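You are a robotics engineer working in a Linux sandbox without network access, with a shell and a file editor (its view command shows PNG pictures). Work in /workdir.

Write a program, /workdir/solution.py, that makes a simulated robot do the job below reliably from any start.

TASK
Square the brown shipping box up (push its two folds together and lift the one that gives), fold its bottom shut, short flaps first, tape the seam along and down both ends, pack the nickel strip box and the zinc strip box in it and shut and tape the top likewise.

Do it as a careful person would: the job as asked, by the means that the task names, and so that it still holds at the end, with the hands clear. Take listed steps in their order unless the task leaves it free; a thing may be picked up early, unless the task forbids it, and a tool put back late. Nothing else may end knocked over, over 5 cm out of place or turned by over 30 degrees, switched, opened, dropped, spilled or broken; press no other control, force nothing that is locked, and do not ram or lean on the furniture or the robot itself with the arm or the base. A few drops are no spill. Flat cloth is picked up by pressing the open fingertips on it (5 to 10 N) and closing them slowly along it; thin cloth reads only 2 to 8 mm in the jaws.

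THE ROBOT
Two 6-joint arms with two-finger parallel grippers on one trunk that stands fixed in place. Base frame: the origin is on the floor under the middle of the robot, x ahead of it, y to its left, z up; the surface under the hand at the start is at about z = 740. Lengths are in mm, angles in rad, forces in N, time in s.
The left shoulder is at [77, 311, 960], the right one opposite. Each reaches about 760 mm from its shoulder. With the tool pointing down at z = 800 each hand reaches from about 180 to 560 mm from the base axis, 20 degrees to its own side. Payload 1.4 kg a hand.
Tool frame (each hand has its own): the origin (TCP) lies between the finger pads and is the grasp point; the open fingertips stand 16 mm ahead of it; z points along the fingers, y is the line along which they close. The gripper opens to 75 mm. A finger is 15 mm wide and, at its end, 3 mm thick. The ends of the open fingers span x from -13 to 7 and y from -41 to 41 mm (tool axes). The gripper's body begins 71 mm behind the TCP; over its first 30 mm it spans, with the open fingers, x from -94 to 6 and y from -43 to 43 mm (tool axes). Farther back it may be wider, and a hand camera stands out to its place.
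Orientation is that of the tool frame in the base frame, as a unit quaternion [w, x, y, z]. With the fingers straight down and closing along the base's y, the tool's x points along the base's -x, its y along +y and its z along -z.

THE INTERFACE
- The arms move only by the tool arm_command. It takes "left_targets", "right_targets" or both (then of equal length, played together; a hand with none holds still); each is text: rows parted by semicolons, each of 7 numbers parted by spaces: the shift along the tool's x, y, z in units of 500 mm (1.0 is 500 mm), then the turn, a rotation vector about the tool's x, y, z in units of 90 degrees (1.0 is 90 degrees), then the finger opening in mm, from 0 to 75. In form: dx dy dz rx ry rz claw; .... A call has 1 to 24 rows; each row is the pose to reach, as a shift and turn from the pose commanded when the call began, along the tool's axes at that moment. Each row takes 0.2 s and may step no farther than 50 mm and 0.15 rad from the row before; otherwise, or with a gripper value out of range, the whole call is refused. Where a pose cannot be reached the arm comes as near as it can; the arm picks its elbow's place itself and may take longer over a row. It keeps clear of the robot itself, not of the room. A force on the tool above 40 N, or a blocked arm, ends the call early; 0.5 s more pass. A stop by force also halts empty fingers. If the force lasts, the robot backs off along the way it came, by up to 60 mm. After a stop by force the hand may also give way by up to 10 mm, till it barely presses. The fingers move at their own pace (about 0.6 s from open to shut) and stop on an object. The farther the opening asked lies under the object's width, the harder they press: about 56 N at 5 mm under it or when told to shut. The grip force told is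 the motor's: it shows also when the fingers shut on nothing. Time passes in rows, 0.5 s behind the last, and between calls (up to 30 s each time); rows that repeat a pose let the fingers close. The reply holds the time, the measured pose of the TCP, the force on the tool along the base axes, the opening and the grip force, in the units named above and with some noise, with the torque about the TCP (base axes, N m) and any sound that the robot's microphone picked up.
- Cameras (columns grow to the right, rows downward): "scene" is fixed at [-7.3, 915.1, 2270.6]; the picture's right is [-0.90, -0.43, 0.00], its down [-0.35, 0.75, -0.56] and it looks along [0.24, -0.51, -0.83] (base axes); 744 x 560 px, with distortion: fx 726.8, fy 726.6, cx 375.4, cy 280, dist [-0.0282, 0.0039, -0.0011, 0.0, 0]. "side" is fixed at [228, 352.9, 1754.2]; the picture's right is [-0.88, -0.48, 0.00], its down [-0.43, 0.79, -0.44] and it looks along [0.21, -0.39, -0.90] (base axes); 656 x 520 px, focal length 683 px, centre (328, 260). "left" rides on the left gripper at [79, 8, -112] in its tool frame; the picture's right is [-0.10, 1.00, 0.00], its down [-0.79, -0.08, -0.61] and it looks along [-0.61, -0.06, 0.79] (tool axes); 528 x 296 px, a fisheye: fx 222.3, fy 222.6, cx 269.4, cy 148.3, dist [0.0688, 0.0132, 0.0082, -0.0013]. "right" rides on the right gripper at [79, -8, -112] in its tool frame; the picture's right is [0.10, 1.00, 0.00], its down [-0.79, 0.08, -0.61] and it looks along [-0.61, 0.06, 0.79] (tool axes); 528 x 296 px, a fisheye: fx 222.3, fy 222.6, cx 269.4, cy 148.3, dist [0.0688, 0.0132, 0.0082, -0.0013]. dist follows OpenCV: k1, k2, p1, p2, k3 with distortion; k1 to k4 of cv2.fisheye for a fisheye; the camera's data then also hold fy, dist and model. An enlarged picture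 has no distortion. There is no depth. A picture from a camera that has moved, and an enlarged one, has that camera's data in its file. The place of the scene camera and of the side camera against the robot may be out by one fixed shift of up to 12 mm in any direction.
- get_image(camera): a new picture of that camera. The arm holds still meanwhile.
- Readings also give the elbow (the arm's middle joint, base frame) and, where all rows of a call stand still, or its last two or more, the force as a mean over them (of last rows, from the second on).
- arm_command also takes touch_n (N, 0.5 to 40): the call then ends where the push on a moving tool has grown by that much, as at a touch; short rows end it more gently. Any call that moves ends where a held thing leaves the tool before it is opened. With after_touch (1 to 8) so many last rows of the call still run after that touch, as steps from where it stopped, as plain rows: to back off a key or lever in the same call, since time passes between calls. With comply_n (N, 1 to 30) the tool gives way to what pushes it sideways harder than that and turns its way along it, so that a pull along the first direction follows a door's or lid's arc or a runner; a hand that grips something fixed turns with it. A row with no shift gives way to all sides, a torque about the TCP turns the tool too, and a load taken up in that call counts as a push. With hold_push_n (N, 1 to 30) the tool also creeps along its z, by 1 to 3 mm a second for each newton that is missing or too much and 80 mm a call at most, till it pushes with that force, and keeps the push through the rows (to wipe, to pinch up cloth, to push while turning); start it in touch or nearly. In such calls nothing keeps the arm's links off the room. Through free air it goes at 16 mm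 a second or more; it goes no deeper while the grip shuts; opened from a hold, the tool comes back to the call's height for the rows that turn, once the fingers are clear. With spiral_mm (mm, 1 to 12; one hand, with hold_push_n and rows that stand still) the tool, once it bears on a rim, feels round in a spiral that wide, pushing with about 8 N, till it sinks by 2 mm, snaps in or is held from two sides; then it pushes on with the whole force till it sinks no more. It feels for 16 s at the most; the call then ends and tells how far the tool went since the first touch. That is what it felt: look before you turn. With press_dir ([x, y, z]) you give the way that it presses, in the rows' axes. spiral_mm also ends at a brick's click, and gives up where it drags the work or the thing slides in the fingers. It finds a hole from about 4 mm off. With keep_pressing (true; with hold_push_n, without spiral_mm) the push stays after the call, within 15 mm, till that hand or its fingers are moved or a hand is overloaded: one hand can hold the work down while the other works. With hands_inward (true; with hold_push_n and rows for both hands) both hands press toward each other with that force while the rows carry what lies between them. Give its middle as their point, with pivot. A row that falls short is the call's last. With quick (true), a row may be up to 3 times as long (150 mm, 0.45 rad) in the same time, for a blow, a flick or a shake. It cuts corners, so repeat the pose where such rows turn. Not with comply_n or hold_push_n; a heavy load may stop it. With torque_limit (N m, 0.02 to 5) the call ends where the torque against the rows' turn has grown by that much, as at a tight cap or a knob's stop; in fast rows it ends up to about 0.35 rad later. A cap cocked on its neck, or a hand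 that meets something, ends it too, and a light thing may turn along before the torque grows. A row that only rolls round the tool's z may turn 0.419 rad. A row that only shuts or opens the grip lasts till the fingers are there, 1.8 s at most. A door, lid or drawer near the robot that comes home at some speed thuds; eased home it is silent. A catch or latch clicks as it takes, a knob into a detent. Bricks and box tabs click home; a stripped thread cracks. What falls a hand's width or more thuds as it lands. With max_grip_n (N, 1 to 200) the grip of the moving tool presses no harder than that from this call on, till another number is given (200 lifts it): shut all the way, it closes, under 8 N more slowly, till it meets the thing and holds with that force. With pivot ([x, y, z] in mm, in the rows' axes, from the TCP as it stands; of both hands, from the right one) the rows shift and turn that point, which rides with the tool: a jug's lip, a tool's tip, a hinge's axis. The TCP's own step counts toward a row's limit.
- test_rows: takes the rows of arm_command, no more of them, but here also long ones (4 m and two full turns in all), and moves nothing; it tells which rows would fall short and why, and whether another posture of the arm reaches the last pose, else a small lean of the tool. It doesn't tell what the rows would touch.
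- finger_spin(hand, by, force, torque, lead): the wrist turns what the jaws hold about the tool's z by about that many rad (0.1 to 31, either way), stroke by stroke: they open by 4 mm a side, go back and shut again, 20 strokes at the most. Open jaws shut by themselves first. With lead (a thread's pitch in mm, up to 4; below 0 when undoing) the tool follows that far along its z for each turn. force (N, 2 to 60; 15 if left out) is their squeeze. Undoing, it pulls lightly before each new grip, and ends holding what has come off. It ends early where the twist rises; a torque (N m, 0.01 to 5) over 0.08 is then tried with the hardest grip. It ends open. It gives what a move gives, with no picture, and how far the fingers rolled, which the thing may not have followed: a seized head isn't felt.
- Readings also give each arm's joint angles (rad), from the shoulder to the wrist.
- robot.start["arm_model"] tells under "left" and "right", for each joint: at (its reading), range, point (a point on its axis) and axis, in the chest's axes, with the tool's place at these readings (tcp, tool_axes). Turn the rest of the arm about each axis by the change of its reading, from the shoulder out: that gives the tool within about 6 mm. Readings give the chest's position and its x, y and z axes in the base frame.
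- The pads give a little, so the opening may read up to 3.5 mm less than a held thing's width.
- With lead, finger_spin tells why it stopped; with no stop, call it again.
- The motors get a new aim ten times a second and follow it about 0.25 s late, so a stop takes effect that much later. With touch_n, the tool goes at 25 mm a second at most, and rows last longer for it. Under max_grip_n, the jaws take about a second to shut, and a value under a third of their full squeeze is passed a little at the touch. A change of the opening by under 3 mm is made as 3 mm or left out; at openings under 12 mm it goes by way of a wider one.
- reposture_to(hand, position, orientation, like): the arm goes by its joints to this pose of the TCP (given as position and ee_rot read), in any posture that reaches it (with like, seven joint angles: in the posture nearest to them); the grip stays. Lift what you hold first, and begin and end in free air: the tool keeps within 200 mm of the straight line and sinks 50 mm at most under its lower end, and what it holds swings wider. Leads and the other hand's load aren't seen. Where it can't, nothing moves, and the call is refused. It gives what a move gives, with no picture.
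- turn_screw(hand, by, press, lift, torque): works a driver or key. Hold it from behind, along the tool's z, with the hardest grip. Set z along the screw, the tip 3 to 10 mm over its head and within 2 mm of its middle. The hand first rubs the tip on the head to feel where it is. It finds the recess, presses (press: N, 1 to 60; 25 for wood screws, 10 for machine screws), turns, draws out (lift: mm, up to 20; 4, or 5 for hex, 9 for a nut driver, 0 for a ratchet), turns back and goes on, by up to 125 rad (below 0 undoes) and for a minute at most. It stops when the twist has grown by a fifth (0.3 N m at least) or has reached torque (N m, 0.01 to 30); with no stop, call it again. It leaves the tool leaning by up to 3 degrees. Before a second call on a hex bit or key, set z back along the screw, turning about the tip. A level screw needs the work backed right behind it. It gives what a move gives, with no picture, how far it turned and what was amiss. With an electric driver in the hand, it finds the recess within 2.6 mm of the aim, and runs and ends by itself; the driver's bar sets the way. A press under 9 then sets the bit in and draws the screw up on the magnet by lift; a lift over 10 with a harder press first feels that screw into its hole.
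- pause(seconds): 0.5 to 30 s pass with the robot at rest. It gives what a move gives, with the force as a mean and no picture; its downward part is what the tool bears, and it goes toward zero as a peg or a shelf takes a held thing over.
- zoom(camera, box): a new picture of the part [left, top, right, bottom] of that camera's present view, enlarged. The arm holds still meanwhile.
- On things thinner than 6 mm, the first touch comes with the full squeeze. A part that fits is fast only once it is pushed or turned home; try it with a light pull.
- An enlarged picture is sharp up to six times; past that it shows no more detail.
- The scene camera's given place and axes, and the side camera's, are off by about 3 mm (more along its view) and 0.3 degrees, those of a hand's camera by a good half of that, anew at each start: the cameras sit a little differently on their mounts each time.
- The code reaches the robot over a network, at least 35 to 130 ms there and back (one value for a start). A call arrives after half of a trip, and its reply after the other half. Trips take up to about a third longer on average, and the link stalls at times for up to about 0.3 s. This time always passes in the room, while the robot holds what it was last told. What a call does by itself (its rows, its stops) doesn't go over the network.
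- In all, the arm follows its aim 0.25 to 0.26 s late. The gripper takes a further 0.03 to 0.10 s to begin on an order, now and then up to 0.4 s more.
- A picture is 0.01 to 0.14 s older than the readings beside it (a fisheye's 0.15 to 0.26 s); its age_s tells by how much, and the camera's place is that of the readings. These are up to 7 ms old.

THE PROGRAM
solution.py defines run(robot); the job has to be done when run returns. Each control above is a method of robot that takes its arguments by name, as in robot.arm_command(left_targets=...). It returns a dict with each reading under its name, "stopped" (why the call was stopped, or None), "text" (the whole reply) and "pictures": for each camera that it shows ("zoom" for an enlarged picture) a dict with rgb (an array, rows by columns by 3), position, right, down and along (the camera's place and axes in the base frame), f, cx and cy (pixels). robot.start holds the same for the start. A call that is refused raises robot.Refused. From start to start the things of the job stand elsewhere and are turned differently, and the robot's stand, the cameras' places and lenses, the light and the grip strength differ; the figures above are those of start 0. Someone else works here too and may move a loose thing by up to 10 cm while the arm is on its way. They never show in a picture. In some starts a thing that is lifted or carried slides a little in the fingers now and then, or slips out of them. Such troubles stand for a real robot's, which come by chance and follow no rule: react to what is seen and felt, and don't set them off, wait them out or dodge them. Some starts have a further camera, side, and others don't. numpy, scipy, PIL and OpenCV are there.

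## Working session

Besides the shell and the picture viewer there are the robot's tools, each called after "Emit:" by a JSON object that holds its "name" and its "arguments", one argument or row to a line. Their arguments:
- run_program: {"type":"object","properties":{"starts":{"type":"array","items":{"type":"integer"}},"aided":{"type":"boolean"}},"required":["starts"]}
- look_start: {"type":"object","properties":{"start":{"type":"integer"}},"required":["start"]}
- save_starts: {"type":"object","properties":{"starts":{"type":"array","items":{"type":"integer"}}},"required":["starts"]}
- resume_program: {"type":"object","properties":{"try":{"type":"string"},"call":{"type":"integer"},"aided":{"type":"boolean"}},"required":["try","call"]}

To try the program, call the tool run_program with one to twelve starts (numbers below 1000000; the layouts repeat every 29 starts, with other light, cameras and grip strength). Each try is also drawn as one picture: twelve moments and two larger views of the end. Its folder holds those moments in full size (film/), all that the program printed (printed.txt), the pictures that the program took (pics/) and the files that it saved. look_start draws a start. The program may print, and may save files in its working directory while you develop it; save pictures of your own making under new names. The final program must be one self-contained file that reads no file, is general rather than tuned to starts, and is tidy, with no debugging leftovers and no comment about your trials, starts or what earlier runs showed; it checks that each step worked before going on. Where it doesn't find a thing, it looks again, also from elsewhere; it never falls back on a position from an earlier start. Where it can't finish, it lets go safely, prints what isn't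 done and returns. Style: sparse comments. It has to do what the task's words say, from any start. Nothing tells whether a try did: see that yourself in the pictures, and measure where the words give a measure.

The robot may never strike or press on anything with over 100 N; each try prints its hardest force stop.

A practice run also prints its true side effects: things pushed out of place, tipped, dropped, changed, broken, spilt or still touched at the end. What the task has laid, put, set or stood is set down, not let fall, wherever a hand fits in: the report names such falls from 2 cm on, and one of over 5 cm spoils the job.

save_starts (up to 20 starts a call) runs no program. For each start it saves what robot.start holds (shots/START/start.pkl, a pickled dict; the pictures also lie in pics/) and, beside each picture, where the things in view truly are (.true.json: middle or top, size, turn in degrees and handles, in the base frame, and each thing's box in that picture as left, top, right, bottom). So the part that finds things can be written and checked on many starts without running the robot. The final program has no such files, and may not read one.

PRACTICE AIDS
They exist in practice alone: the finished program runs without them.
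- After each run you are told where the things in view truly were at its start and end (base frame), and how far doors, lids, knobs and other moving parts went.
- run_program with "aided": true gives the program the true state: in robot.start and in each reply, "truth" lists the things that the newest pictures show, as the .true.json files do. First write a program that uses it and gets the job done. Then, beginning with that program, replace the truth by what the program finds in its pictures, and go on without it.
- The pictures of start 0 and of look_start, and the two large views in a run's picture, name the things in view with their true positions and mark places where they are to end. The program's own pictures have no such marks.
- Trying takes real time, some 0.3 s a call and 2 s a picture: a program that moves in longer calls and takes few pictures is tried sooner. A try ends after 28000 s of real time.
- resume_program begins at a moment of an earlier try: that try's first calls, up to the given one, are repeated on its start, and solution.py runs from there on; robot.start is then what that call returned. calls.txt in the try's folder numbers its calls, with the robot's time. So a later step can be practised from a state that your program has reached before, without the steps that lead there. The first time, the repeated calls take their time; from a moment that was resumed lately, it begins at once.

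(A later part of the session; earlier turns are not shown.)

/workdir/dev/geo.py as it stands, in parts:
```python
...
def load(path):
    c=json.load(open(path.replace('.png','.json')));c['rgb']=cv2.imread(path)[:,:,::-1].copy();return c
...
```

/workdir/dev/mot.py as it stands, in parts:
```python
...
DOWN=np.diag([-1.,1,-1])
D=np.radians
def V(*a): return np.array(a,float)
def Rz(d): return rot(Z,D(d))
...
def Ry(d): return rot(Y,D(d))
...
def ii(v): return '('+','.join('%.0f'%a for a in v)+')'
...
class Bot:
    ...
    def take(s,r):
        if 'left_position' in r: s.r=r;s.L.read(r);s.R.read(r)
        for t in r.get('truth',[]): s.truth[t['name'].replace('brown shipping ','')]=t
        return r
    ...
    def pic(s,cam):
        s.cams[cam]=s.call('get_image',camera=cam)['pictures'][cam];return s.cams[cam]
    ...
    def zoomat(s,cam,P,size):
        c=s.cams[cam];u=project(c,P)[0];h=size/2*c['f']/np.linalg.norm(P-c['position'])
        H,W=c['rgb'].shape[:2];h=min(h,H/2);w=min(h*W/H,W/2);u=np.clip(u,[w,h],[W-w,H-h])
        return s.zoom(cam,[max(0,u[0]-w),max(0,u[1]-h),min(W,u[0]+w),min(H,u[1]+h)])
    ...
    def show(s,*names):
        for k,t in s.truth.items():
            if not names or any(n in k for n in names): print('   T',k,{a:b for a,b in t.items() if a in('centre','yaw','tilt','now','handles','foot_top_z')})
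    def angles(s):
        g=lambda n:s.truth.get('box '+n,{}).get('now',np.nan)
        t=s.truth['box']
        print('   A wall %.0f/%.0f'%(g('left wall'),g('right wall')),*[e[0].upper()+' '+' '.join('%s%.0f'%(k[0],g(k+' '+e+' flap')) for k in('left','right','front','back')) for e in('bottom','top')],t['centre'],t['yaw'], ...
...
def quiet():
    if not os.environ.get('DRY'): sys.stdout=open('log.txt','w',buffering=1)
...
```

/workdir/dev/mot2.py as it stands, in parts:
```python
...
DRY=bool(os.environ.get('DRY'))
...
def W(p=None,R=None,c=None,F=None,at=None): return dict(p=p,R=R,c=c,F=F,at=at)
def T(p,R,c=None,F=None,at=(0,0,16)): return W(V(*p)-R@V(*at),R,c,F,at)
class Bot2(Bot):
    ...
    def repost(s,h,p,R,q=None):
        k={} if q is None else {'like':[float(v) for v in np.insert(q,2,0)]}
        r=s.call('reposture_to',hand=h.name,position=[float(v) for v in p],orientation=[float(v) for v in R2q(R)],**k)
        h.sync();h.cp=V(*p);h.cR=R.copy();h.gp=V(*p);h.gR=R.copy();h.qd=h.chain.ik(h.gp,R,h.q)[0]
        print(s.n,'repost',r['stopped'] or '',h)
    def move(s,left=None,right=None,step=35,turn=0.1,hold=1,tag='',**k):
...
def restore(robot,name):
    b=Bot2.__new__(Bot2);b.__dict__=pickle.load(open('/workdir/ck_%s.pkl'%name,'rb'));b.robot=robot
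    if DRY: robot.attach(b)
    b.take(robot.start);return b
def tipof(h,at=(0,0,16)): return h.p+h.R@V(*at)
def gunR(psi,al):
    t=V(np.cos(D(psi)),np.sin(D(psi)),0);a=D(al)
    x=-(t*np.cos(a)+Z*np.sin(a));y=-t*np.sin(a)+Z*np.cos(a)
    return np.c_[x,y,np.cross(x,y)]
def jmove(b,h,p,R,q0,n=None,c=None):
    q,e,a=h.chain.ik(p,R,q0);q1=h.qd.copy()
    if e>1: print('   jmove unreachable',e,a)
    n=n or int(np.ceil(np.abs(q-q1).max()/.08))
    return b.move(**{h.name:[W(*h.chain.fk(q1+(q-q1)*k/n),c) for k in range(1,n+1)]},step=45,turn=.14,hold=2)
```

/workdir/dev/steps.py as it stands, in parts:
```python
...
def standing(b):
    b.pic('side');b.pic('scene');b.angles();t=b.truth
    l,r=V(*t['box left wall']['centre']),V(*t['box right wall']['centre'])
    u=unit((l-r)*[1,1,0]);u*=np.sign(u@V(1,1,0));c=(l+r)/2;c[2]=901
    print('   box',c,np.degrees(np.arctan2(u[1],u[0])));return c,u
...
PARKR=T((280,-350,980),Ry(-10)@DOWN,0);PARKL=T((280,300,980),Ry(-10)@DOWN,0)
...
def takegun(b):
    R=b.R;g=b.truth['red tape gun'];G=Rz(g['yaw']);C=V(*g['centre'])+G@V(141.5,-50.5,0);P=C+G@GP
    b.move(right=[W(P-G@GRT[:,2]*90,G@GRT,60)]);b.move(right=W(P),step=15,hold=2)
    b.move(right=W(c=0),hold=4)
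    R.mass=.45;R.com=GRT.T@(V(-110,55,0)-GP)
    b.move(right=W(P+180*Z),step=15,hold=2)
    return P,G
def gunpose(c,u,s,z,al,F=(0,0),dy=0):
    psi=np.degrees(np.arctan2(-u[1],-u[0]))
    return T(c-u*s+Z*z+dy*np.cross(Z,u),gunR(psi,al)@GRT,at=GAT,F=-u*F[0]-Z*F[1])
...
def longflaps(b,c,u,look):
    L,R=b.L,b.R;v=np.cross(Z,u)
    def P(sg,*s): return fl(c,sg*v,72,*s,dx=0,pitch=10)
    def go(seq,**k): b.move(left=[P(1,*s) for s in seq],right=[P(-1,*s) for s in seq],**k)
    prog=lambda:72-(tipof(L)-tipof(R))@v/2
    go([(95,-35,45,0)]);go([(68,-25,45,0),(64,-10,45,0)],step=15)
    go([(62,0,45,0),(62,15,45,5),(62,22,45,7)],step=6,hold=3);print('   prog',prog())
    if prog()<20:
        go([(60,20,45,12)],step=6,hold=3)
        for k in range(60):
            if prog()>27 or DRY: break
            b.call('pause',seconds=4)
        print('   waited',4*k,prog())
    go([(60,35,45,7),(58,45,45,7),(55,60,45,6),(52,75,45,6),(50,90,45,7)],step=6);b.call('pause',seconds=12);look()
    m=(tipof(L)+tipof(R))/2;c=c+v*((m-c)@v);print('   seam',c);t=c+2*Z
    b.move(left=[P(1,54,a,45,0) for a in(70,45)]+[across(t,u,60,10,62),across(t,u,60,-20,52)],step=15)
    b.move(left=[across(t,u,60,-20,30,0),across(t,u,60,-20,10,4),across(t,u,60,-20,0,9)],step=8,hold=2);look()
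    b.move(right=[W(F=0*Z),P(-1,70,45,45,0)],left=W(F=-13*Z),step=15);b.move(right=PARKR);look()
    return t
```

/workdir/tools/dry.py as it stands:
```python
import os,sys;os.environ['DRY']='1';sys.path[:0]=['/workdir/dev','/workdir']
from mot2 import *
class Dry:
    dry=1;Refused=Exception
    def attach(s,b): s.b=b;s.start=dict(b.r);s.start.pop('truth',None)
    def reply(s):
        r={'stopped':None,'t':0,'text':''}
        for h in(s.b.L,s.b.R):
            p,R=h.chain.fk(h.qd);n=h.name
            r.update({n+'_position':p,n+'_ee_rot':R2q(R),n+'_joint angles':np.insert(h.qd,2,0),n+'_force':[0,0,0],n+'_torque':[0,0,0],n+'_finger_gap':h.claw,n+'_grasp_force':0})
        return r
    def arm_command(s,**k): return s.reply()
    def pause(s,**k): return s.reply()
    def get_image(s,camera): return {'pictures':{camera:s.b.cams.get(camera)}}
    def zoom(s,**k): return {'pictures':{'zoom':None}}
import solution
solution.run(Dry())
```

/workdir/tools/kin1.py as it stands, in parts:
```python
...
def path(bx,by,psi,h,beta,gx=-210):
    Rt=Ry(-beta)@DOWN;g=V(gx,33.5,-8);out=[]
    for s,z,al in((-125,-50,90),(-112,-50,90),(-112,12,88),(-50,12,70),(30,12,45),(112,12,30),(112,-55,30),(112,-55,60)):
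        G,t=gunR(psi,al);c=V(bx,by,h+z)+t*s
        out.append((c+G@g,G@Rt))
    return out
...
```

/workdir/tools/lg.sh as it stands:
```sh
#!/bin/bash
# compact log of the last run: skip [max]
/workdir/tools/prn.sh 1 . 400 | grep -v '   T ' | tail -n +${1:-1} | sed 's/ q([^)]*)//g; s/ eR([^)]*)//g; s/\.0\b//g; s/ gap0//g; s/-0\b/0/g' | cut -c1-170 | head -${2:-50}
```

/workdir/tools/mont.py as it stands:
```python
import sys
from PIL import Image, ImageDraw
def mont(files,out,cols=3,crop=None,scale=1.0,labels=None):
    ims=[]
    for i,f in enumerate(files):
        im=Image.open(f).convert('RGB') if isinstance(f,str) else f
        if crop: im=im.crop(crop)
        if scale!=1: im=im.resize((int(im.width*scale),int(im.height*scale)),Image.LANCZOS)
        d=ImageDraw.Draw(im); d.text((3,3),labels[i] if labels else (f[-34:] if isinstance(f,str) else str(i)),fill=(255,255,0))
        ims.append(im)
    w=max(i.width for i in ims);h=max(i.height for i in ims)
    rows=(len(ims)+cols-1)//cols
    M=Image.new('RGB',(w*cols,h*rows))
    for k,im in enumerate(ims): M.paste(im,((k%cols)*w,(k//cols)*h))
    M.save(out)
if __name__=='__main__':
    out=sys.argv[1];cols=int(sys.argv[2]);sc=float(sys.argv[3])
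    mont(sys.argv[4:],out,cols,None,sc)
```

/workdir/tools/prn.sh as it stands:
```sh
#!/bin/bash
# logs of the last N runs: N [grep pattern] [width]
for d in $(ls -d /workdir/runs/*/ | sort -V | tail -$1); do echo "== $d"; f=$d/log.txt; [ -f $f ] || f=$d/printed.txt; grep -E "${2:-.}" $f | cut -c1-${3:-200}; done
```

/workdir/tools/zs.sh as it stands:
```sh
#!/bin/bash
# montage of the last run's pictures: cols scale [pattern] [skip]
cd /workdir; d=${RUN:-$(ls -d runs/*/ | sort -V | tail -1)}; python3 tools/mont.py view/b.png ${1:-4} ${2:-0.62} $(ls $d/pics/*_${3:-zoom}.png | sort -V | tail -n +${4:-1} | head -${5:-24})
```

View /workdir/view/b.png

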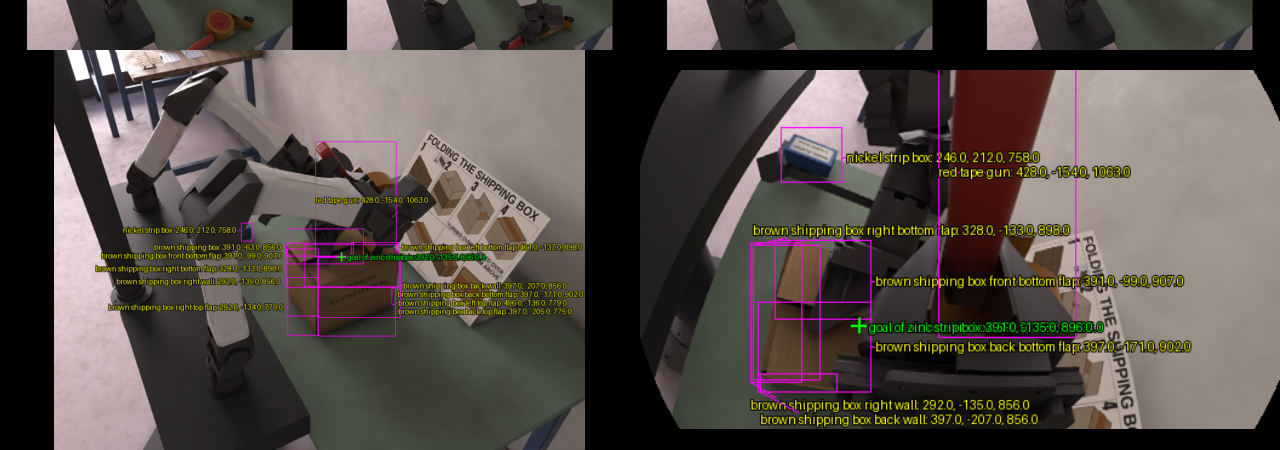

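```bash
cd /workdir; cat > solution.py <<'E'
import sys;sys.path.insert(0,'/workdir/dev')
from steps import *
def run(robot):
    quiet();b=restore(robot,'l');L,R=b.L,b.R;c,u=b.c,b.u
    def look():
        b.pic('side');b.pic('right')
        if not DRY: b.zoomat('side',c+60*u,260)
        b.angles();print('     roller',ii(tipof(R,GAT)-c));b.show('gun')
    def go(seq,**k): b.move(right=[gunpose(c,u,*s) for s in seq],step=8,hold=2,**k);look()
    look()
    go([(-55,35,65,(0,0))])
    go([(-70,40,65,(0,0),-110)])
    go([(-100,30,45),(-100,12,45),(-100,12,45,(0,8))])
    go([(-45,12,45,(0,8))])
    go([(-45,35,45,(0,0)),(-70,40,65,(0,0),-110)])
    print(b.r['text'][:100])
E
python3 tools/dry.py | grep -E '!|rror'
```

```text
  ! 184 CLIPPED right x5 1 (412,-241,1135) (-18,19,83,89,11,49)
  ! 184 UNREACHABLE right x4 10 (412,-241,1135) 0.08 (-17,20,84,88,14,51)
  ! 187 UNREACHABLE right x3 7 (410,-234,1133) 0.06 (-16,20,85,88,14,49)
  ! 187 CLIPPED right x4 1 (404,-213,1127) (-14,20,86,89,8,43)
  ! 194 CLIPPED right x6 1 (389,-211,1128) (-15,17,88,89,10,42)
  ! 194 UNREACHABLE right x5 10 (412,-241,1135) 0.08 (-17,20,84,88,14,51)
```

Emit:
{"name": "resume_program", "arguments": {
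  "try": "050_start26",
  "call": 178,
  "aided": true
}}

```text
start 26: the program ran to its end; ended at 369 s after 25 calls; force stops 0; side effects: ct carton back bottom is still touched; ct gun is still touched; ct carton front bottom is still touched; picture: runs/051_start26/film.png
truly, at the start (base frame, mm): brown shipping box middle [350.0, -105.0, 742.0], turned -90.0 degrees; nickel strip box middle [361.0, 136.0, 758.0], turned 115.0 degrees; brown shipping box inside top [310.0, -105.0, 813.0], turned -90.0 degrees; zinc strip box middle [473.0, 180.0, 758.0], turned 133.0 degrees; brown shipping box left bottom flap middle [273.0, -75.0, 748.0], turned to 0.0 degrees (shut 90.0, open 0.0); brown shipping box front bottom flap middle [269.0, -105.0, 742.0], turned to 0.0 degrees (shut 90.0, open 0.0); brown shipping box left wall middle [350.0, -75.0, 748.0], turned to 2.0 degrees (shut 90.0, open 0.0); brown shipping box back bottom flap middle [269.0, -245.0, 751.0], turned to 0.0 degrees (shut 90.0, open 0.0); brown shipping box back wall middle [350.0, -245.0, 751.0], turned to 178.0 degrees (shut 90.0, open 0.0); brown shipping box left top flap middle [427.0, -75.0, 748.0], turned to 0.0 degrees (shut 90.0, open 0.0); brown shipping box front top flap middle [431.0, -105.0, 742.0], turned to 0.0 degrees (shut 90.0, open 0.0); brown shipping box right bottom flap middle [273.0, -275.0, 744.0], turned to -0.0 degrees (shut 90.0, open 0.0); brown shipping box right wall middle [350.0, -275.0, 744.0], turned to 2.0 degrees (shut 90.0, open 0.0); brown shipping box back top flap middle [431.0, -245.0, 751.0], turned to 0.0 degrees (shut 90.0, open 0.0); brown shipping box right top flap middle [428.0, -275.0, 744.0], turned to -0.0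 degrees (shut 90.0, open 0.0); red tape gun middle [389.0, -488.0, 769.0], turned 5.0 degrees
truly, at the end (base frame, mm): brown shipping box middle [378.0, -68.0, 856.0], turned 177.0 degrees; nickel strip box middle [246.0, 212.0, 758.0], turned 180.0 degrees; brown shipping box inside top [375.0, -140.0, 896.0], turned 177.0 degrees; zinc strip box middle [519.0, 223.0, 758.0], turned 179.0 degrees; brown shipping box right bottom flap middle [311.0, -135.0, 898.0], turned to 90.0 degrees (shut 90.0, open 0.0); brown shipping box back bottom flap middle [377.0, -176.0, 902.0], turned to 90.3 degrees (shut 90.0, open 0.0); brown shipping box front bottom flap middle [377.0, -103.0, 907.0], turned to 82.1 degrees (shut 90.0, open 0.0); brown shipping box right wall middle [275.0, -135.0, 856.0], turned to 91.7 degrees (shut 90.0, open 0.0); red tape gun middle [466.0, -246.0, 1091.0], turned 8.0 degrees; brown shipping box back wall middle [375.0, -212.0, 856.0], turned to 88.3 degrees (shut 90.0, open 0.0); brown shipping box left bottom flap middle [443.0, -145.0, 898.0], turned to 90.0 degrees (shut 90.0, open 0.0); brown shipping box right top flap middle [275.0, -135.0, 779.0], turned to -0.0 degrees (shut 90.0, open 0.0); brown shipping box back top flap middle [375.0, -210.0, 775.0], turned to 2.4 degrees (shut 90.0, open 0.0); brown shipping box left wall middle [479.0, -145.0, 856.0], turned to 91.7 degrees (shut 90.0, open 0.0); brown shipping box front top flap middle [378.0, -68.0, 775.0], turned to 0.1 degrees (shut 90.0, open 0.0); brown shipping box left top flap middle [479.0, -145.0, 779.0], turned to -0.0 degrees (shut 90.0, open 0.0)
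truly, parts that move: brown shipping box left bottom flap turns from 90 (shut) to 0 (open) degrees: 0 at the start, 0 to 90 on the way, 90 at the end; brown shipping box front bottom flap turns from 90 (shut) to 0 (open) degrees: 0 at the start, -1.2 to 90.3 on the way, 82.1 at the end; brown shipping box left wall turns from 90 (shut) to 0 (open) degrees: 2 at the start, 2 to 91.7 on the way, 91.7 at the end; brown shipping box back bottom flap turns from 90 (shut) to 0 (open) degrees: 0 at the start, -1.3 to 90.4 on the way, 90.3 at the end; brown shipping box back wall turns from 90 (shut) to 0 (open) degrees: 178 at the start, 88.3 to 178 on the way, 88.3 at the end; brown shipping box left top flap turns from 90 (shut) to 0 (open) degrees: 0 at the start, 0 to 0 on the way, -0 at the end; brown shipping box front top flap turns from 90 (shut) to 0 (open) degrees: 0 at the start, -4.8 to 1.1 on the way, 0.1 at the end; brown shipping box right bottom flap turns from 90 (shut) to 0 (open) degrees: -0 at the start, -0 to 90 on the way, 90 at the end
```

```bash
cd /workdir; tools/lg.sh 1 70 | sed 's/ T l[-0-9]* r[-0-9]* f[-0-9]* b[-0-9]*//'; grep 'T red' runs/*/log.txt | tail -6 | cut -c30-120; tools/zs.sh 3 0.8 zoom
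```

```text
== /workdir/runs/051_start26/
   A wall 93/91 B l90 r90 f82 b90 [390, -62, 856] -178 90
     roller (60,-22,18)
182  r p(405,-133,1128) e(2,-3,-2) f(-4,2,-5) gap22  
   A wall 93/91 B l90 r90 f81 b90 [390, -62, 856] -178 90
     roller (61,-10,34)
  ! 186 CLIPPED right x5 1 (412,-241,1135) (-18,19,83,89,11,49)
  ! 186 UNREACHABLE right x4 10 (412,-241,1135) 0.08 (-17,20,84,88,14,51)
186  r p(415,-231,1133) e(3,9,-2) f(0,1,-4) gap22  
   A wall 91/91 B l90 r90 f81 b90 [390, -62, 856] -178 90
     roller (75,-111,40)
  ! 190 UNREACHABLE right x3 7 (410,-234,1133) 0.06 (-16,20,85,88,14,49)
  ! 190 CLIPPED right x4 1 (404,-213,1127) (-14,20,86,89,8,43)
191  r p(401,-130,1057) e(16,-1,-20) f(5,0,0) gap22  
   A wall 91/91 B l90 r90 f84 b90 [390, -62, 856] -178 90
     roller (111,-23,-9)
195  r p(362,-132,1054) e(31,-6,-23) f(13,-1,-3) gap22  
   A wall 91/92 B l90 r90 f82 b90 [378, -68, 857] 177 90
     roller (82,-44,0)
  ! 199 CLIPPED right x6 1 (389,-211,1128) (-15,17,88,89,10,42)
  ! 199 UNREACHABLE right x5 10 (412,-241,1135) 0.08 (-17,20,84,88,14,51)
200  r p(417,-232,1132) e(5,9,-3) f(-5,4,-6) gap22  
   A wall 92/92 B l90 r90 f82 b90 [378, -68, 856] 177 90
     roller (78,-112,40)
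t: 368.8
left_position: [313.4, -149, 921.7]
left_ee_rot: [0.043, 0.035, 0.875, 0.482]
left_forc
 red tape gun {'centre': [429.0, -152.0, 1063.0], 'yaw': -4.0, 'tilt': 90, 'foot_top_z': [8
 red tape gun {'centre': [447.0, -149.0, 1084.0], 'yaw': 3.0, 'tilt': 92, 'foot_top_z': [91
 red tape gun {'centre': [463.0, -248.0, 1091.0], 'yaw': 3.0, 'tilt': 94, 'foot_top_z': [92
 red tape gun {'centre': [457.0, -151.0, 1024.0], 'yaw': -4.0, 'tilt': 90, 'foot_top_z': [8
 red tape gun {'centre': [421.0, -157.0, 1024.0], 'yaw': -7.0, 'tilt': 91, 'foot_top_z': [8
 red tape gun {'centre': [466.0, -246.0, 1091.0], 'yaw': 8.0, 'tilt': 97, 'foot_top_z': [92
```

View /workdir/view/b.png

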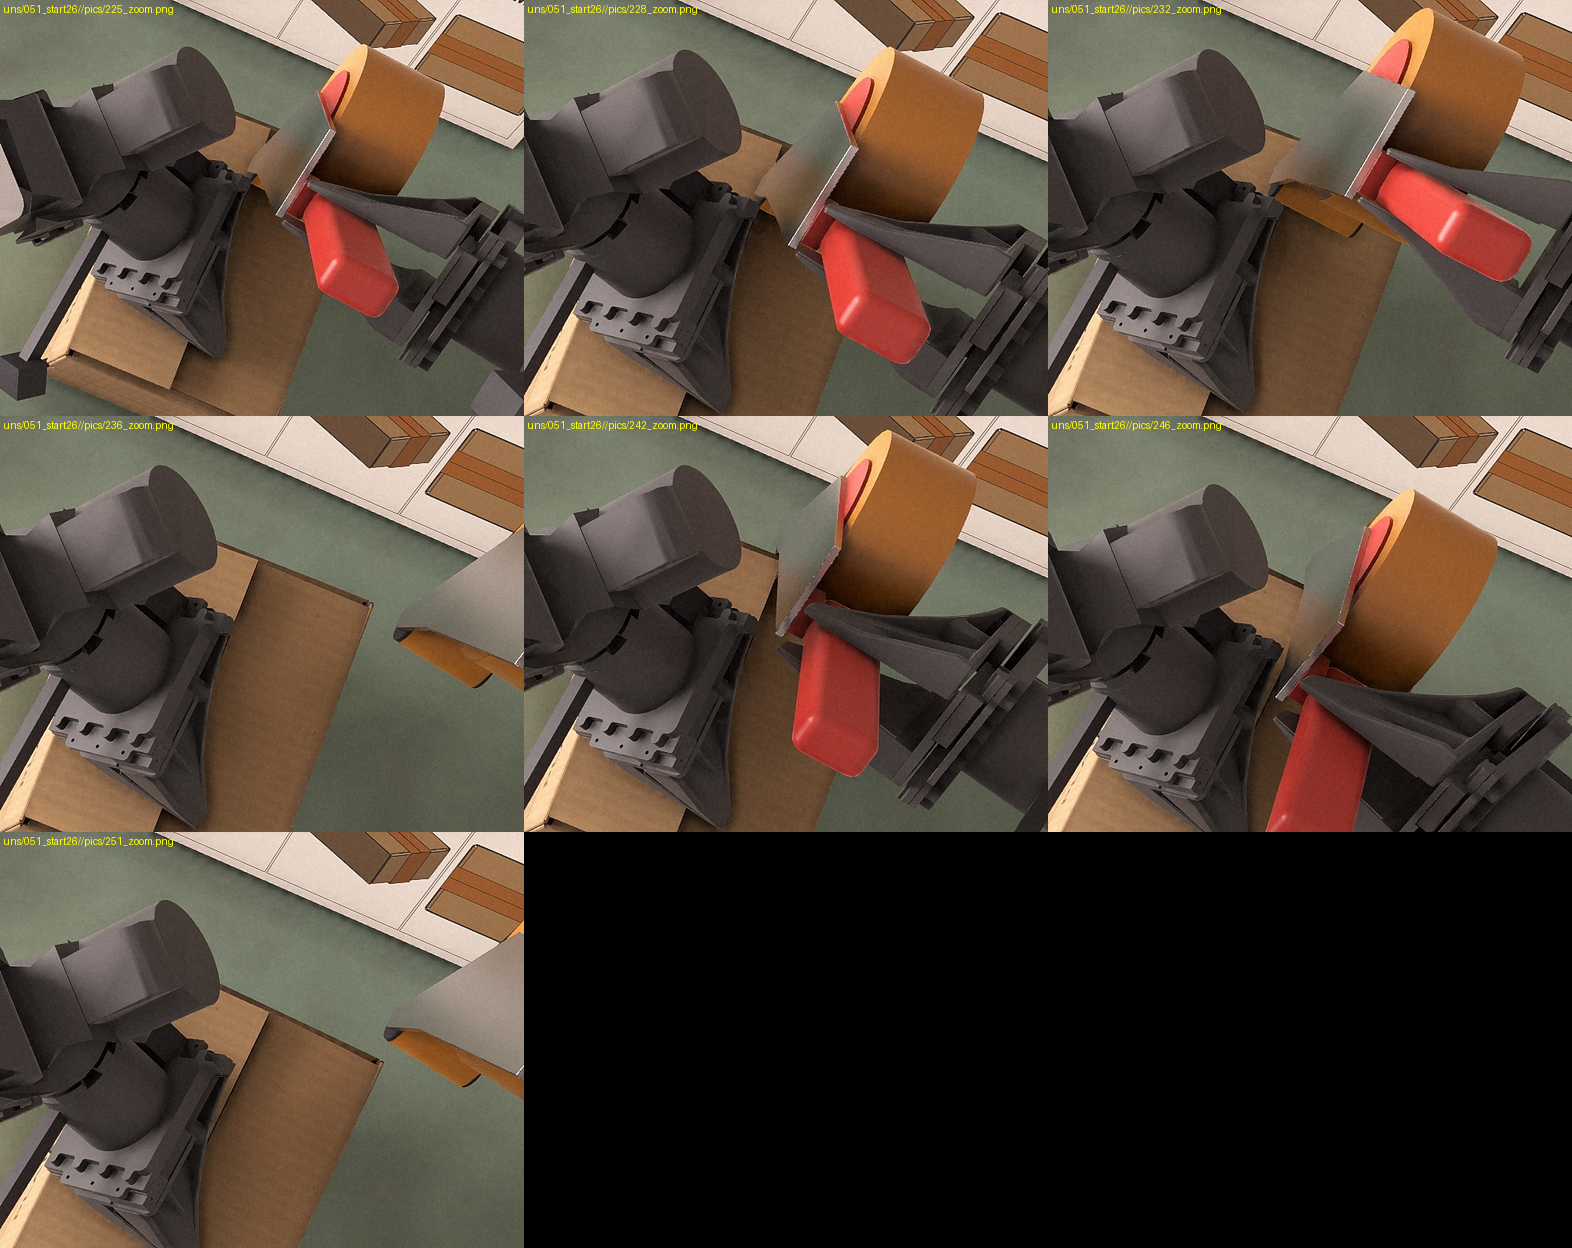

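```bash
cd /workdir; cat > solution.py <<'E'
import sys;sys.path.insert(0,'/workdir/dev')
from steps import *
def run(robot):
    quiet();b=restore(robot,'g');L,R=b.L,b.R
    Rt=Ry(-35)@DOWN;gp=V(-195,33.5,-8);at=Rt.T@-gp;y=-150
    def P(x,z,al,F=0,Fx=0): return T(V(x,y,z),gunR(180,al)@Rt,at=at,F=-F*Z-Fx*X)
    def look():
        b.pic('left');c=tipof(R,at)
        if not DRY: b.zoomat('left',c+V(20,0,10),200)
        print('   roller',ii(c),b.truth['box']['centre'],b.r.get('sound'))
    b.move(left=W(V(400,60,830),aim(V(.15,-1,-.45),V(-1,0,0))))
    for al,F,x0,x1 in((25,6,480,420),(25,16,480,420),(45,16,480,420),(70,16,470,410),(45,10,420,470)):
        d=np.sign(x0-x1)
        b.move(right=[P(x0,790,al)]);b.move(right=[P(x0,762,al),P(x0,760,al,F)],step=10,hold=4)
        b.move(right=[P(x0,760,al,F,.5*F*d),P(x1,760,al,F,.5*F*d)],step=6,hold=2);look()
        b.move(right=[P(x1,762,al),P(x1,790,al)],step=10,hold=2);look()
E
python3 tools/dry.py | grep -E '!|rror'
```

```text
  ! 11 CLIPPED right x1 2 (317,-142,875) (-1,33,165,-90,33,89)
  ! 12 CLIPPED right x6 3 (275,-142,873) (-2,32,178,-82,30,89)
  ! 12 UNREACHABLE right x5 11 (257,-142,873) 0.06 (-3,34,175,-88,29,84)
  ! 12 CLEARANCE right x4 6 (257,-142,873) (-6,75)
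  ! 14 UNREACHABLE right x6 13 (257,-142,884) 0.06 (-3,26,175,-80,29,84)
  ! 14 CLEARANCE right x6 5 (257,-142,873) (-5,76)
  ! 14 CLIPPED right x6 5 (257,-142,875) (-3,32,176,-93,26,84)
  ! 17 CLIPPED right x1 2 (317,-142,875) (-1,33,165,-90,33,89)
  ! 18 CLIPPED right x9 6 (275,-142,873) (-1,35,181,-61,31,97)
  ! 18 UNREACHABLE right x5 11 (257,-142,873) 0.06 (-3,34,175,-88,29,84)
  ! 18 CLEARANCE right x4 6 (257,-142,873) (-6,75)
  ! 20 UNREACHABLE right x11 13 (257,-142,884) 0.06 (-3,26,175,-80,29,84)
  ! 20 CLEARANCE right x11 5 (257,-142,873) (-5,76)
  ! 20 CLIPPED right x11 5 (257,-142,875) (-3,32,176,-93,26,84)
```

```bash
cd /workdir; sed -i 's/for al,F,x0,x1 in.*/for al,F,x0,x1 in((28,6,505,460),(28,15,505,460),(50,15,490,430),(72,15,470,410),(45,10,430,480)):/' solution.py; python3 tools/dry.py | grep -E '!|rror'
```

```text
  ! 18 CLIPPED right x1 1 (304,-142,881) (-0,30,176,-52,33,100)
```

Emit:
{"name": "resume_program", "arguments": {
  "try": "018_start22",
  "call": 8,
  "aided": true
}}

```text
start 22: the program ran to its end; ended at 73 s after 41 calls; force stops 0; side effects: ct gun is still touched; picture: runs/052_start22/film.png
truly, at the start (base frame, mm): brown shipping box middle [404.0, -117.0, 742.0], turned -92.0 degrees; nickel strip box middle [383.0, 121.0, 758.0], turned -70.0 degrees; brown shipping box inside top [364.0, -115.0, 813.0], turned -92.0 degrees; zinc strip box middle [523.0, 72.0, 758.0], turned 117.0 degrees; brown shipping box front bottom flap middle [323.0, -114.0, 742.0], turned to 0.0 degrees (shut 90.0, open 0.0); brown shipping box back bottom flap middle [317.0, -254.0, 751.0], turned to 0.0 degrees (shut 90.0, open 0.0); brown shipping box back wall middle [399.0, -257.0, 751.0], turned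 to 178.0 degrees (shut 90.0, open 0.0); brown shipping box left bottom flap middle [328.0, -84.0, 748.0], turned to 0.0 degrees (shut 90.0, open 0.0); brown shipping box left wall middle [405.0, -87.0, 748.0], turned to 2.0 degrees (shut 90.0, open 0.0); brown shipping box right bottom flap middle [320.0, -284.0, 744.0], turned to -0.0 degrees (shut 90.0, open 0.0); brown shipping box right wall middle [397.0, -287.0, 744.0], turned to 2.0 degrees (shut 90.0, open 0.0); brown shipping box front top flap middle [485.0, -120.0, 742.0], turned to 0.0 degrees (shut 90.0, open 0.0); brown shipping box back top flap middle [480.0, -260.0, 751.0], turned to 0.0 degrees (shut 90.0, open 0.0); brown shipping box left top flap middle [483.0, -90.0, 748.0], turned to 0.0 degrees (shut 90.0, open 0.0); brown shipping box right top flap middle [475.0, -290.0, 744.0], turned to -0.0 degrees (shut 90.0, open 0.0); red tape gun middle [557.0, -452.0, 769.0], turned -7.0 degrees
truly, at the end (base frame, mm): brown shipping box middle [508.0, -127.0, 742.0], turned -96.0 degrees; nickel strip box middle [383.0, 121.0, 758.0], turned -70.0 degrees; brown shipping box inside top [468.0, -123.0, 813.0], turned -96.0 degrees; zinc strip box middle [523.0, 72.0, 758.0], turned 117.0 degrees; red tape gun middle [418.0, -155.0, 925.0], turned -2.0 degrees; brown shipping box left bottom flap middle [434.0, -89.0, 748.0], turned to 0.4 degrees (shut 90.0, open 0.0); brown shipping box front bottom flap middle [427.0, -118.0, 742.0], turned to 0.0 degrees (shut 90.0, open 0.0); brown shipping box left wall middle [511.0, -97.0, 748.0], turned to 2.0 degrees (shut 90.0, open 0.0); brown shipping box back bottom flap middle [413.0, -258.0, 750.0], turned to 0.5 degrees (shut 90.0, open 0.0);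 brown shipping box right bottom flap middle [414.0, -288.0, 744.0], turned to -0.1 degrees (shut 90.0, open 0.0); brown shipping box left top flap middle [588.0, -104.0, 748.0], turned to 0.2 degrees (shut 90.0, open 0.0); brown shipping box back wall middle [494.0, -266.0, 751.0], turned to 178.0 degrees (shut 90.0, open 0.0); brown shipping box front top flap middle [589.0, -135.0, 742.0], turned to 0.1 degrees (shut 90.0, open 0.0); brown shipping box right wall middle [491.0, -296.0, 744.0], turned to 2.0 degrees (shut 90.0, open 0.0); brown shipping box back top flap middle [575.0, -274.0, 750.0], turned to 0.4 degrees (shut 90.0, open 0.0); brown shipping box right top flap middle [568.0, -303.0, 744.0], turned to 0.0 degrees (shut 90.0, open 0.0)
truly, parts that move: brown shipping box front bottom flap turns from 90 (shut) to 0 (open) degrees: 0 at the start, -0.1 to 0.1 on the way, 0 at the end; brown shipping box back bottom flap turns from 90 (shut) to 0 (open) degrees: 0 at the start, 0 to 0.6 on the way, 0.5 at the end; brown shipping box back wall turns from 90 (shut) to 0 (open) degrees: 178 at the start, 178 to 178 on the way, 178 at the end; brown shipping box left bottom flap turns from 90 (shut) to 0 (open) degrees: 0 at the start, 0 to 0.6 on the way, 0.4 at the end; brown shipping box left wall turns from 90 (shut) to 0 (open) degrees: 2 at the start, 2 to 2 on the way, 2 at the end; brown shipping box right bottom flap turns from 90 (shut) to 0 (open) degrees: -0 at the start, -0.1 to -0 on the way, -0.1 at the end; brown shipping box right wall turns from 90 (shut) to 0 (open) degrees: 2 at the start, 2 to 2 on the way, 2 at the end; brown shipping box front top flap turns from 90 (shut) to 0 (open) degrees: 0 at the start, 0 to 0.1 on the way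, 0.1 at the end
```

```bash
cd /workdir; tools/lg.sh 1 70 | grep -v '!'; tools/zs.sh 5 0.7 zoom
```

```text
== /workdir/runs/052_start22/
9  l p(400,61,830) e(0,1,0) f(-4,0,1) gap75  
10  r p(346,-142,908) e(-2,0,-3) f(0,-1,-1) gap22  
11  r p(349,-142,884) e(1,0,3) f(-1,-1,6) gap22  
12  r p(297,-139,886) e(-6,3,5) f(2,0,2) gap22  
   roller (455,-142,767) [404, -117, 742] None
15  r p(299,-141,913) e(-4,1,2) f(-1,1,-7) gap22  
   roller (457,-146,793) [404, -117, 742] None
18  r p(351,-142,914) e(2,0,3) f(-2,0,-2) gap22  
19  r p(350,-141,879) e(1,1,-2) f(-3,-1,12) gap22  
20  r p(288,-137,879) e(-15,5,-2) f(4,-1,12) gap24  
   roller (432,-136,743) [404, -117, 742] None
23  r p(299,-142,912) e(-5,0,0) f(0,1,-8) gap22  
   roller (457,-147,792) [404, -117, 742] None
26  r p(392,-143,964) e(2,-1,3) f(-6,0,-4) gap22  
27  r p(389,-142,930) e(-1,0,-1) f(-1,-1,15) gap22  
28  r p(298,-133,935) e(-32,9,4) f(4,0,13) gap23  
   roller (373,-116,752) [404, -117, 742] None
31  r p(329,-141,962) e(-1,1,1) f(0,1,-8) gap22  
   roller (432,-146,793) [404, -117, 742] None
34  r p(443,-142,988) e(2,-1,2) f(-4,0,-4) gap22  
35  r p(440,-143,954) e(-2,-1,-2) f(0,-2,16) gap22  
36  r p(312,-143,902) e(-70,-1,-54) f(3,-1,-1) gap22  
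   roller (229,-166,724) [409, -119, 742] None
39  r p(383,-140,984) e(1,2,-2) f(1,1,-6) gap22  
   roller (412,-152,788) [508, -127, 742] None
42  r p(314,-142,950) e(-2,0,-2) f(3,1,-5) gap22  
43  r p(313,-140,923) e(-3,2,1) f(0,1,8) gap22  
44  r p(381,-148,918) e(15,-6,-4) f(-4,1,3) gap22  
   roller (506,-168,766) [508, -127, 742] None
47  r p(368,-143,951) e(2,-1,-1) f(0,1,-7) gap22  
   roller (486,-153,792) [508, -127, 742] None
```

View /workdir/view/b.png

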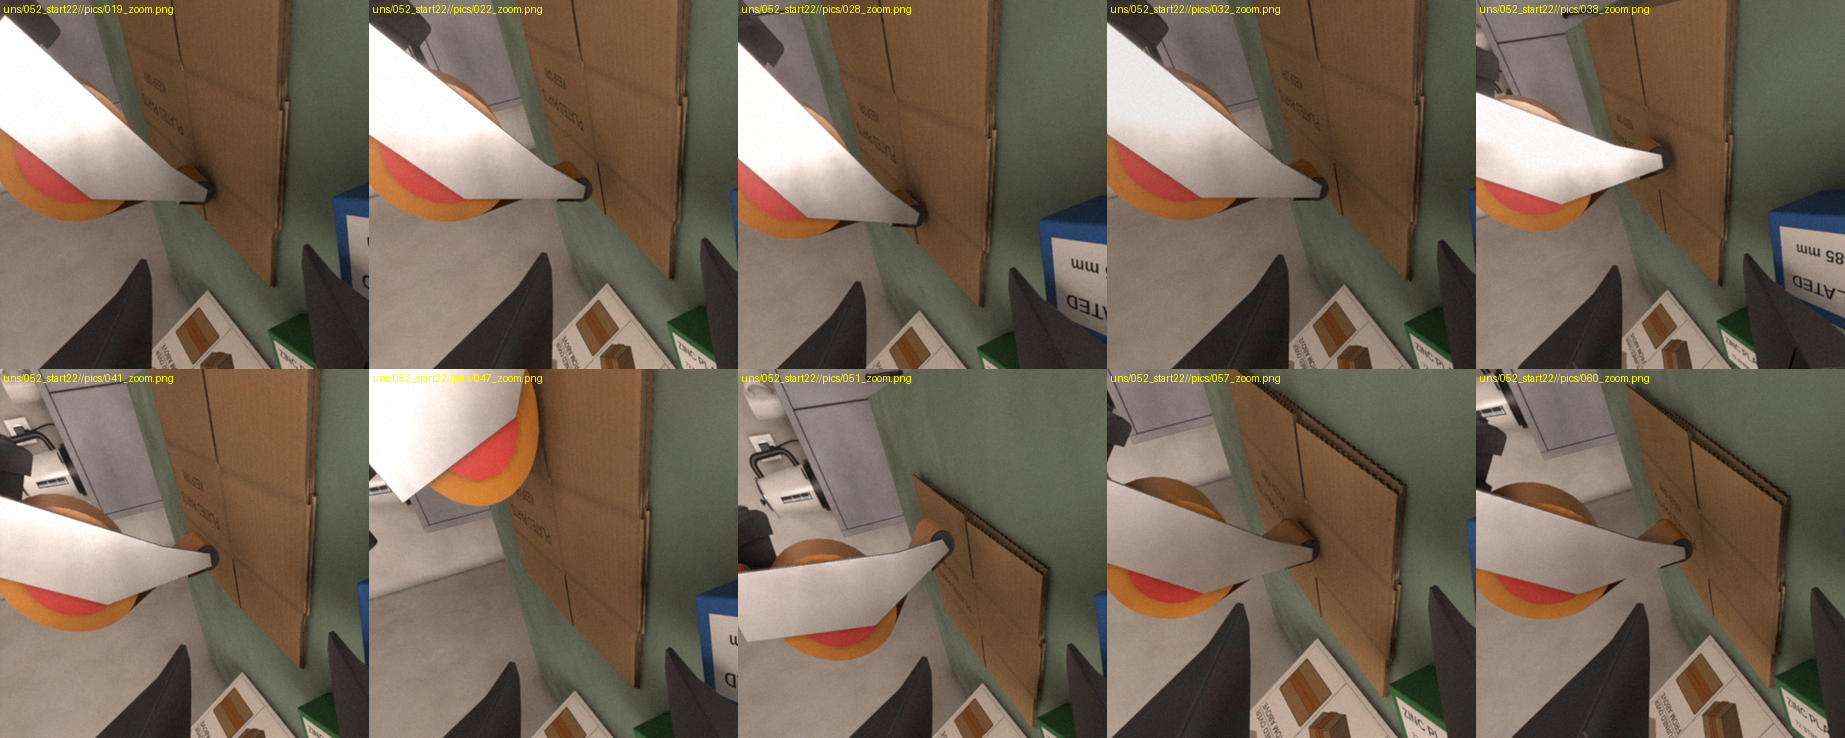

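```bash
cd /workdir; cat >> dev/mot2.py <<'E'
def snap(b):
    if DRY: return
    d={k:v for k,v in b.__dict__.items() if k not in('robot','cams','r')};d['r']={k:v for k,v in b.r.items() if k not in('pictures','truth','arm_model','text')}
    d['cams']={k:{a:(np.broadcast_to(np.uint8(0),(1,1,3)) if a=='rgb' else w) for a,w in c.items()} for k,c in b.cams.items()}
    with open('states.pkl','ab') as f: pickle.dump(d,f)
def _wrap(f):
    def g(s,*a,**k):
        r=f(s,*a,**k);snap(s);return r
    return g
for _n in('move','pic','zoom','repost'): setattr(Bot2,_n,_wrap(getattr(Bot2,_n)))
def at_call(robot,run,n):
    import glob
    f=open(glob.glob('/workdir/runs/%03d_*/states.pkl'%run)[0],'rb');d=None
    while True:
        try: e=pickle.load(f)
        except EOFError: break
        if e['n']<=n: d=e
    b=Bot2.__new__(Bot2);b.__dict__=d;b.robot=robot;b.n=n
    if DRY: robot.attach(b)
    b.take(robot.start);return b
def trueroller(b):
    from scipy.optimize import least_squares
    g=b.truth['red tape gun'];C=V(*g['centre']);H=V(*g['handles'][0])-C;G0=b.R.R@(Ry(-15)@DOWN).T
    def res(w):
        G=Rot.from_rotvec(w).as_matrix()@G0;y=D(g['yaw'])
        return np.r_[G@V(-94,-17,0)-H,100*(G[2,2]-np.cos(D(g['tilt']))),100*(G[1,0]*np.cos(y)-G[0,0]*np.sin(y)),2*w]
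    w=least_squares(res,np.zeros(3)).x;G=Rot.from_rotvec(w).as_matrix()@G0
    return C+G@V(141.5,-50.5,2),G
E
sed -i 's/across(t,u,60,-20,/across(t,u,70,-9,/g; s/across(t,u,60,10,62)/across(t,u,70,10,62)/' dev/steps.py
cat >> dev/steps.py <<'E'
def closedbox(b):
    t=b.truth['box'];u=Rz(t['yaw'])@X;v=np.cross(Z,u);c=V(*t['centre'])
    k=np.sign(v@(V(*b.truth['box back wall']['centre'])-c));c=c+72*k*v;c[2]+=48;return c,u*np.sign(u[0])
def gunlook(b,p=1):
    b.pic('side');c,u=closedbox(b)
    if p:
        b.pic('left');b.zoomat('side',c+40*u,300)
    b.angles();P,G=trueroller(b);v=np.cross(Z,u);M=np.array([-u,v,Z])
    print('     roller s,y,z true',ii(M@(P-c)),'read',ii(M@(tipof(b.R,GAT)-c)),'axis',ii(np.degrees(M@G[:,2])[[0,2]]),'al %.0f'%np.degrees(np.arctan2(-G[2,0],G[:,0]@u)),{k:v for k,v in b.r.items() if 'sound' in k or 'heard' in k})
E
cat > solution.py <<'E'
import sys;sys.path.insert(0,'/workdir/dev')
from steps import *
def run(robot):
    quiet();b=restore(robot,'i');b.n=124;L,R=b.L,b.R
    if not DRY: b.repost(L,PARKL['p'],PARKL['R']);b.repost(R,PARKR['p'],PARKR['R'])
    def look(): b.pic('side');b.angles()
    c,u=standing(b)
    if DRY: c,u=V(398,-135,901),X
    c[2]=902
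    c=longflaps(b,c,u,look)
    takegun(b)
    if not DRY: c,u=closedbox(b)
    w=gunpose(c,u,-140,20,80);jmove(b,R,w['p'],w['R'],D(V(0,40,60,70,30,90)))
    def go(seq,**k):
        b.move(right=[gunpose(c,u,*s) for s in seq],step=6,hold=2,**k)
        if not DRY: gunlook(b)
    go([(-135,-45,85),(-117,-45,85),(-115,-45,85,(5,0))])
    go([(-115,0,85,(4,0))])
    go([(-113,16,82,(0,0)),(-100,18,80,(0,0)),(-95,12,78,(0,6))])
    go([(-60,12,72,(0,6))])
    go([(-20,12,65,(0,6))])
    go([(-20,30,65,(0,0)),(-40,35,55,(0,0),-90)])
E
python3 tools/dry.py | grep -E '!|rror'
```

```text
  ! 150 CLIPPED right x5 1 (354,-217,1118) (-16,9,100,89,10,32)
  ! 150 UNREACHABLE right x4 7 (354,-217,1118) 0.05 (-16,11,99,88,14,34)
```

Emit:
{"name": "resume_program", "arguments": {
  "try": "044_start26",
  "call": 124,
  "aided": true
}}

```text
start 26: the program ran to its end; ended at 360 s after 63 calls; force stops 0; side effects: ct carton back bottom is still touched; ct gun is still touched; ct carton front bottom is still touched; picture: runs/053_start26/film.png
truly, at the start (base frame, mm): brown shipping box middle [350.0, -105.0, 742.0], turned -90.0 degrees; nickel strip box middle [361.0, 136.0, 758.0], turned 115.0 degrees; brown shipping box inside top [310.0, -105.0, 813.0], turned -90.0 degrees; zinc strip box middle [473.0, 180.0, 758.0], turned 133.0 degrees; brown shipping box left bottom flap middle [273.0, -75.0, 748.0], turned to 0.0 degrees (shut 90.0, open 0.0); brown shipping box front bottom flap middle [269.0, -105.0, 742.0], turned to 0.0 degrees (shut 90.0, open 0.0); brown shipping box left wall middle [350.0, -75.0, 748.0], turned to 2.0 degrees (shut 90.0, open 0.0); brown shipping box back bottom flap middle [269.0, -245.0, 751.0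], turned to 0.0 degrees (shut 90.0, open 0.0); brown shipping box back wall middle [350.0, -245.0, 751.0], turned to 178.0 degrees (shut 90.0, open 0.0); brown shipping box left top flap middle [427.0, -75.0, 748.0], turned to 0.0 degrees (shut 90.0, open 0.0); brown shipping box front top flap middle [431.0, -105.0, 742.0], turned to 0.0 degrees (shut 90.0, open 0.0); brown shipping box right bottom flap middle [273.0, -275.0, 744.0], turned to -0.0 degrees (shut 90.0, open 0.0); brown shipping box right wall middle [350.0, -275.0, 744.0], turned to 2.0 degrees (shut 90.0, open 0.0); brown shipping box back top flap middle [431.0, -245.0, 751.0], turned to 0.0 degrees (shut 90.0, open 0.0); brown shipping box right top flap middle [428.0, -275.0, 744.0], turned to -0.0 degrees (shut 90.0, open 0.0); red tape gun middle [389.0, -488.0, 769.0], turned 5.0 degrees
truly, at the end (base frame, mm): brown shipping box middle [398.0, -66.0, 856.0], turned 177.0 degrees; nickel strip box middle [246.0, 212.0, 758.0], turned 180.0 degrees; brown shipping box inside top [394.0, -137.0, 896.0], turned 177.0 degrees; zinc strip box middle [519.0, 223.0, 758.0], turned 179.0 degrees; brown shipping box right bottom flap middle [329.0, -133.0, 898.0], turned to 90.0 degrees (shut 90.0, open 0.0); brown shipping box right wall middle [293.0, -132.0, 856.0], turned to 90.6 degrees (shut 90.0, open 0.0); brown shipping box front bottom flap middle [396.0, -101.0, 905.0], turned to 86.0 degrees (shut 90.0, open 0.0); brown shipping box back bottom flap middle [394.0, -173.0, 902.0], turned to 90.4 degrees (shut 90.0, open 0.0); red tape gun middle [406.0, -231.0, 1085.0], turned 2.0 degrees; brown shipping box back wall middle [392.0, -209.0, 856.0], turned to 89.4 degrees (shut 90.0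, open 0.0); brown shipping box left bottom flap middle [461.0, -142.0, 898.0], turned to 90.0 degrees (shut 90.0, open 0.0); brown shipping box right top flap middle [293.0, -131.0, 779.0], turned to -0.0 degrees (shut 90.0, open 0.0); brown shipping box front top flap middle [398.0, -66.0, 775.0], turned to 1.1 degrees (shut 90.0, open 0.0); brown shipping box back top flap middle [392.0, -209.0, 775.0], turned to 0.5 degrees (shut 90.0, open 0.0); brown shipping box left wall middle [497.0, -143.0, 856.0], turned to 90.6 degrees (shut 90.0, open 0.0); brown shipping box left top flap middle [497.0, -143.0, 779.0], turned to -0.0 degrees (shut 90.0, open 0.0)
truly, parts that move: brown shipping box left bottom flap turns from 90 (shut) to 0 (open) degrees: 0 at the start, 0 to 90 on the way, 90 at the end; brown shipping box front bottom flap turns from 90 (shut) to 0 (open) degrees: 0 at the start, -1.2 to 90.3 on the way, 86 at the end; brown shipping box left wall turns from 90 (shut) to 0 (open) degrees: 2 at the start, 2 to 90.8 on the way, 90.6 at the end; brown shipping box back bottom flap turns from 90 (shut) to 0 (open) degrees: 0 at the start, -1.3 to 90.4 on the way, 90.4 at the end; brown shipping box back wall turns from 90 (shut) to 0 (open) degrees: 178 at the start, 89.2 to 178 on the way, 89.4 at the end; brown shipping box left top flap turns from 90 (shut) to 0 (open) degrees: 0 at the start, 0 to 0 on the way, -0 at the end; brown shipping box front top flap turns from 90 (shut) to 0 (open) degrees: 0 at the start, -4.6 to 1.7 on the way, 1.1 at the end; brown shipping box right bottom flap turns from 90 (shut) to 0 (open) degrees: -0 at the start, -0 to 90 on the way, 90 at the end
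```

```bash
cd /workdir; tools/lg.sh 14 70 | sed 's/ T l[-0-9]* r[-0-9]* f[-0-9]* b[-0-9]*//' | grep -v '!'; tools/zs.sh 3 0.7 zoom
```

```text
   seam [ 395.95 -136.87  902.  ]
152  l p(326,-129,963) e(0,1,0) f(-3,5,0)  
153  l p(326,-137,924) e(0,-7,14) f(0,1,14)  
   A wall 87/91 B l90 r90 f85 b90 [404, -66, 856] 176 90
155  l p(325,-136,922) e(-1,-6,11) f(0,0,18) r p(392,-170,961) e(0,1,-2) f(0,0,-2)  
156  r p(276,-351,995) e(-2,-1,0) f(4,0,3)  
   A wall 87/91 B l90 r90 f86 b90 [404, -67, 856] 176 90
158  r p(312,-511,848) e(-2,0,0) f(-3,4,0) gap60  
159  r p(330,-504,761) e(-7,6,0) f(-2,1,4) gap60  
160  r p(334,-508,760) e(-3,1,-1) f(-2,0,5) gap22  
161  r p(339,-510,939) e(2,-1,-2) f(0,0,-7) gap22  
163  r p(536,-140,1127) e(-2,1,5) f(-8,3,-6) gap22  
164  r p(534,-138,1050) e(4,2,-6) f(11,-3,-4) gap22  
   A wall 91/91 B l90 r90 f86 b90 [404, -67, 856] 176 90
     roller s,y,z true (-117,-6,-53) read (-117,3,-51) axis (-3,-2) al 88 {}
168  r p(534,-138,1091) e(3,2,-11) f(4,-1,-7) gap22  {'heard': 'rip'}
   A wall 91/91 B l90 r90 f86 b90 [404, -67, 857] 176 90
     roller s,y,z true (-118,0,-15) read (-115,4,-11) axis (1,-3) al 88 {'heard': 'rip'}
172  r p(499,-138,1092) e(12,-1,-21) f(8,-2,-1) gap22  
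   A wall 91/91 B l90 r90 f86 b90 [404, -67, 856] 176 90
     roller s,y,z true (-118,-20,-11) read (-120,-16,-7) axis (2,2) al 77 {}
176  r p(455,-137,1085) e(24,-4,-27) f(12,-2,-4) gap22  
   A wall 91/91 B l90 r90 f86 b90 [401, -69, 859] 175 90
     roller s,y,z true (-117,-26,-16) read (-116,-22,-9) axis (1,4) al 66 {}
180  r p(397,-136,1093) e(30,-8,-14) f(12,-3,-2) gap22  
   A wall 91/91 B l90 r90 f88 b90 [388, -71, 867] 174 90
     roller s,y,z true (-113,-25,-2) read (-108,-24,5) axis (2,3) al 53 {}
184  r p(352,-216,1117) e(3,2,-1) f(-1,2,-4) gap22  
   A wall 91/91 B l90 r90 f86 b90 [398, -66, 856] 177 90
     roller s,y,z true (-54,-83,36) read (-50,-90,36) axis (2,-5) al 56 {}
```

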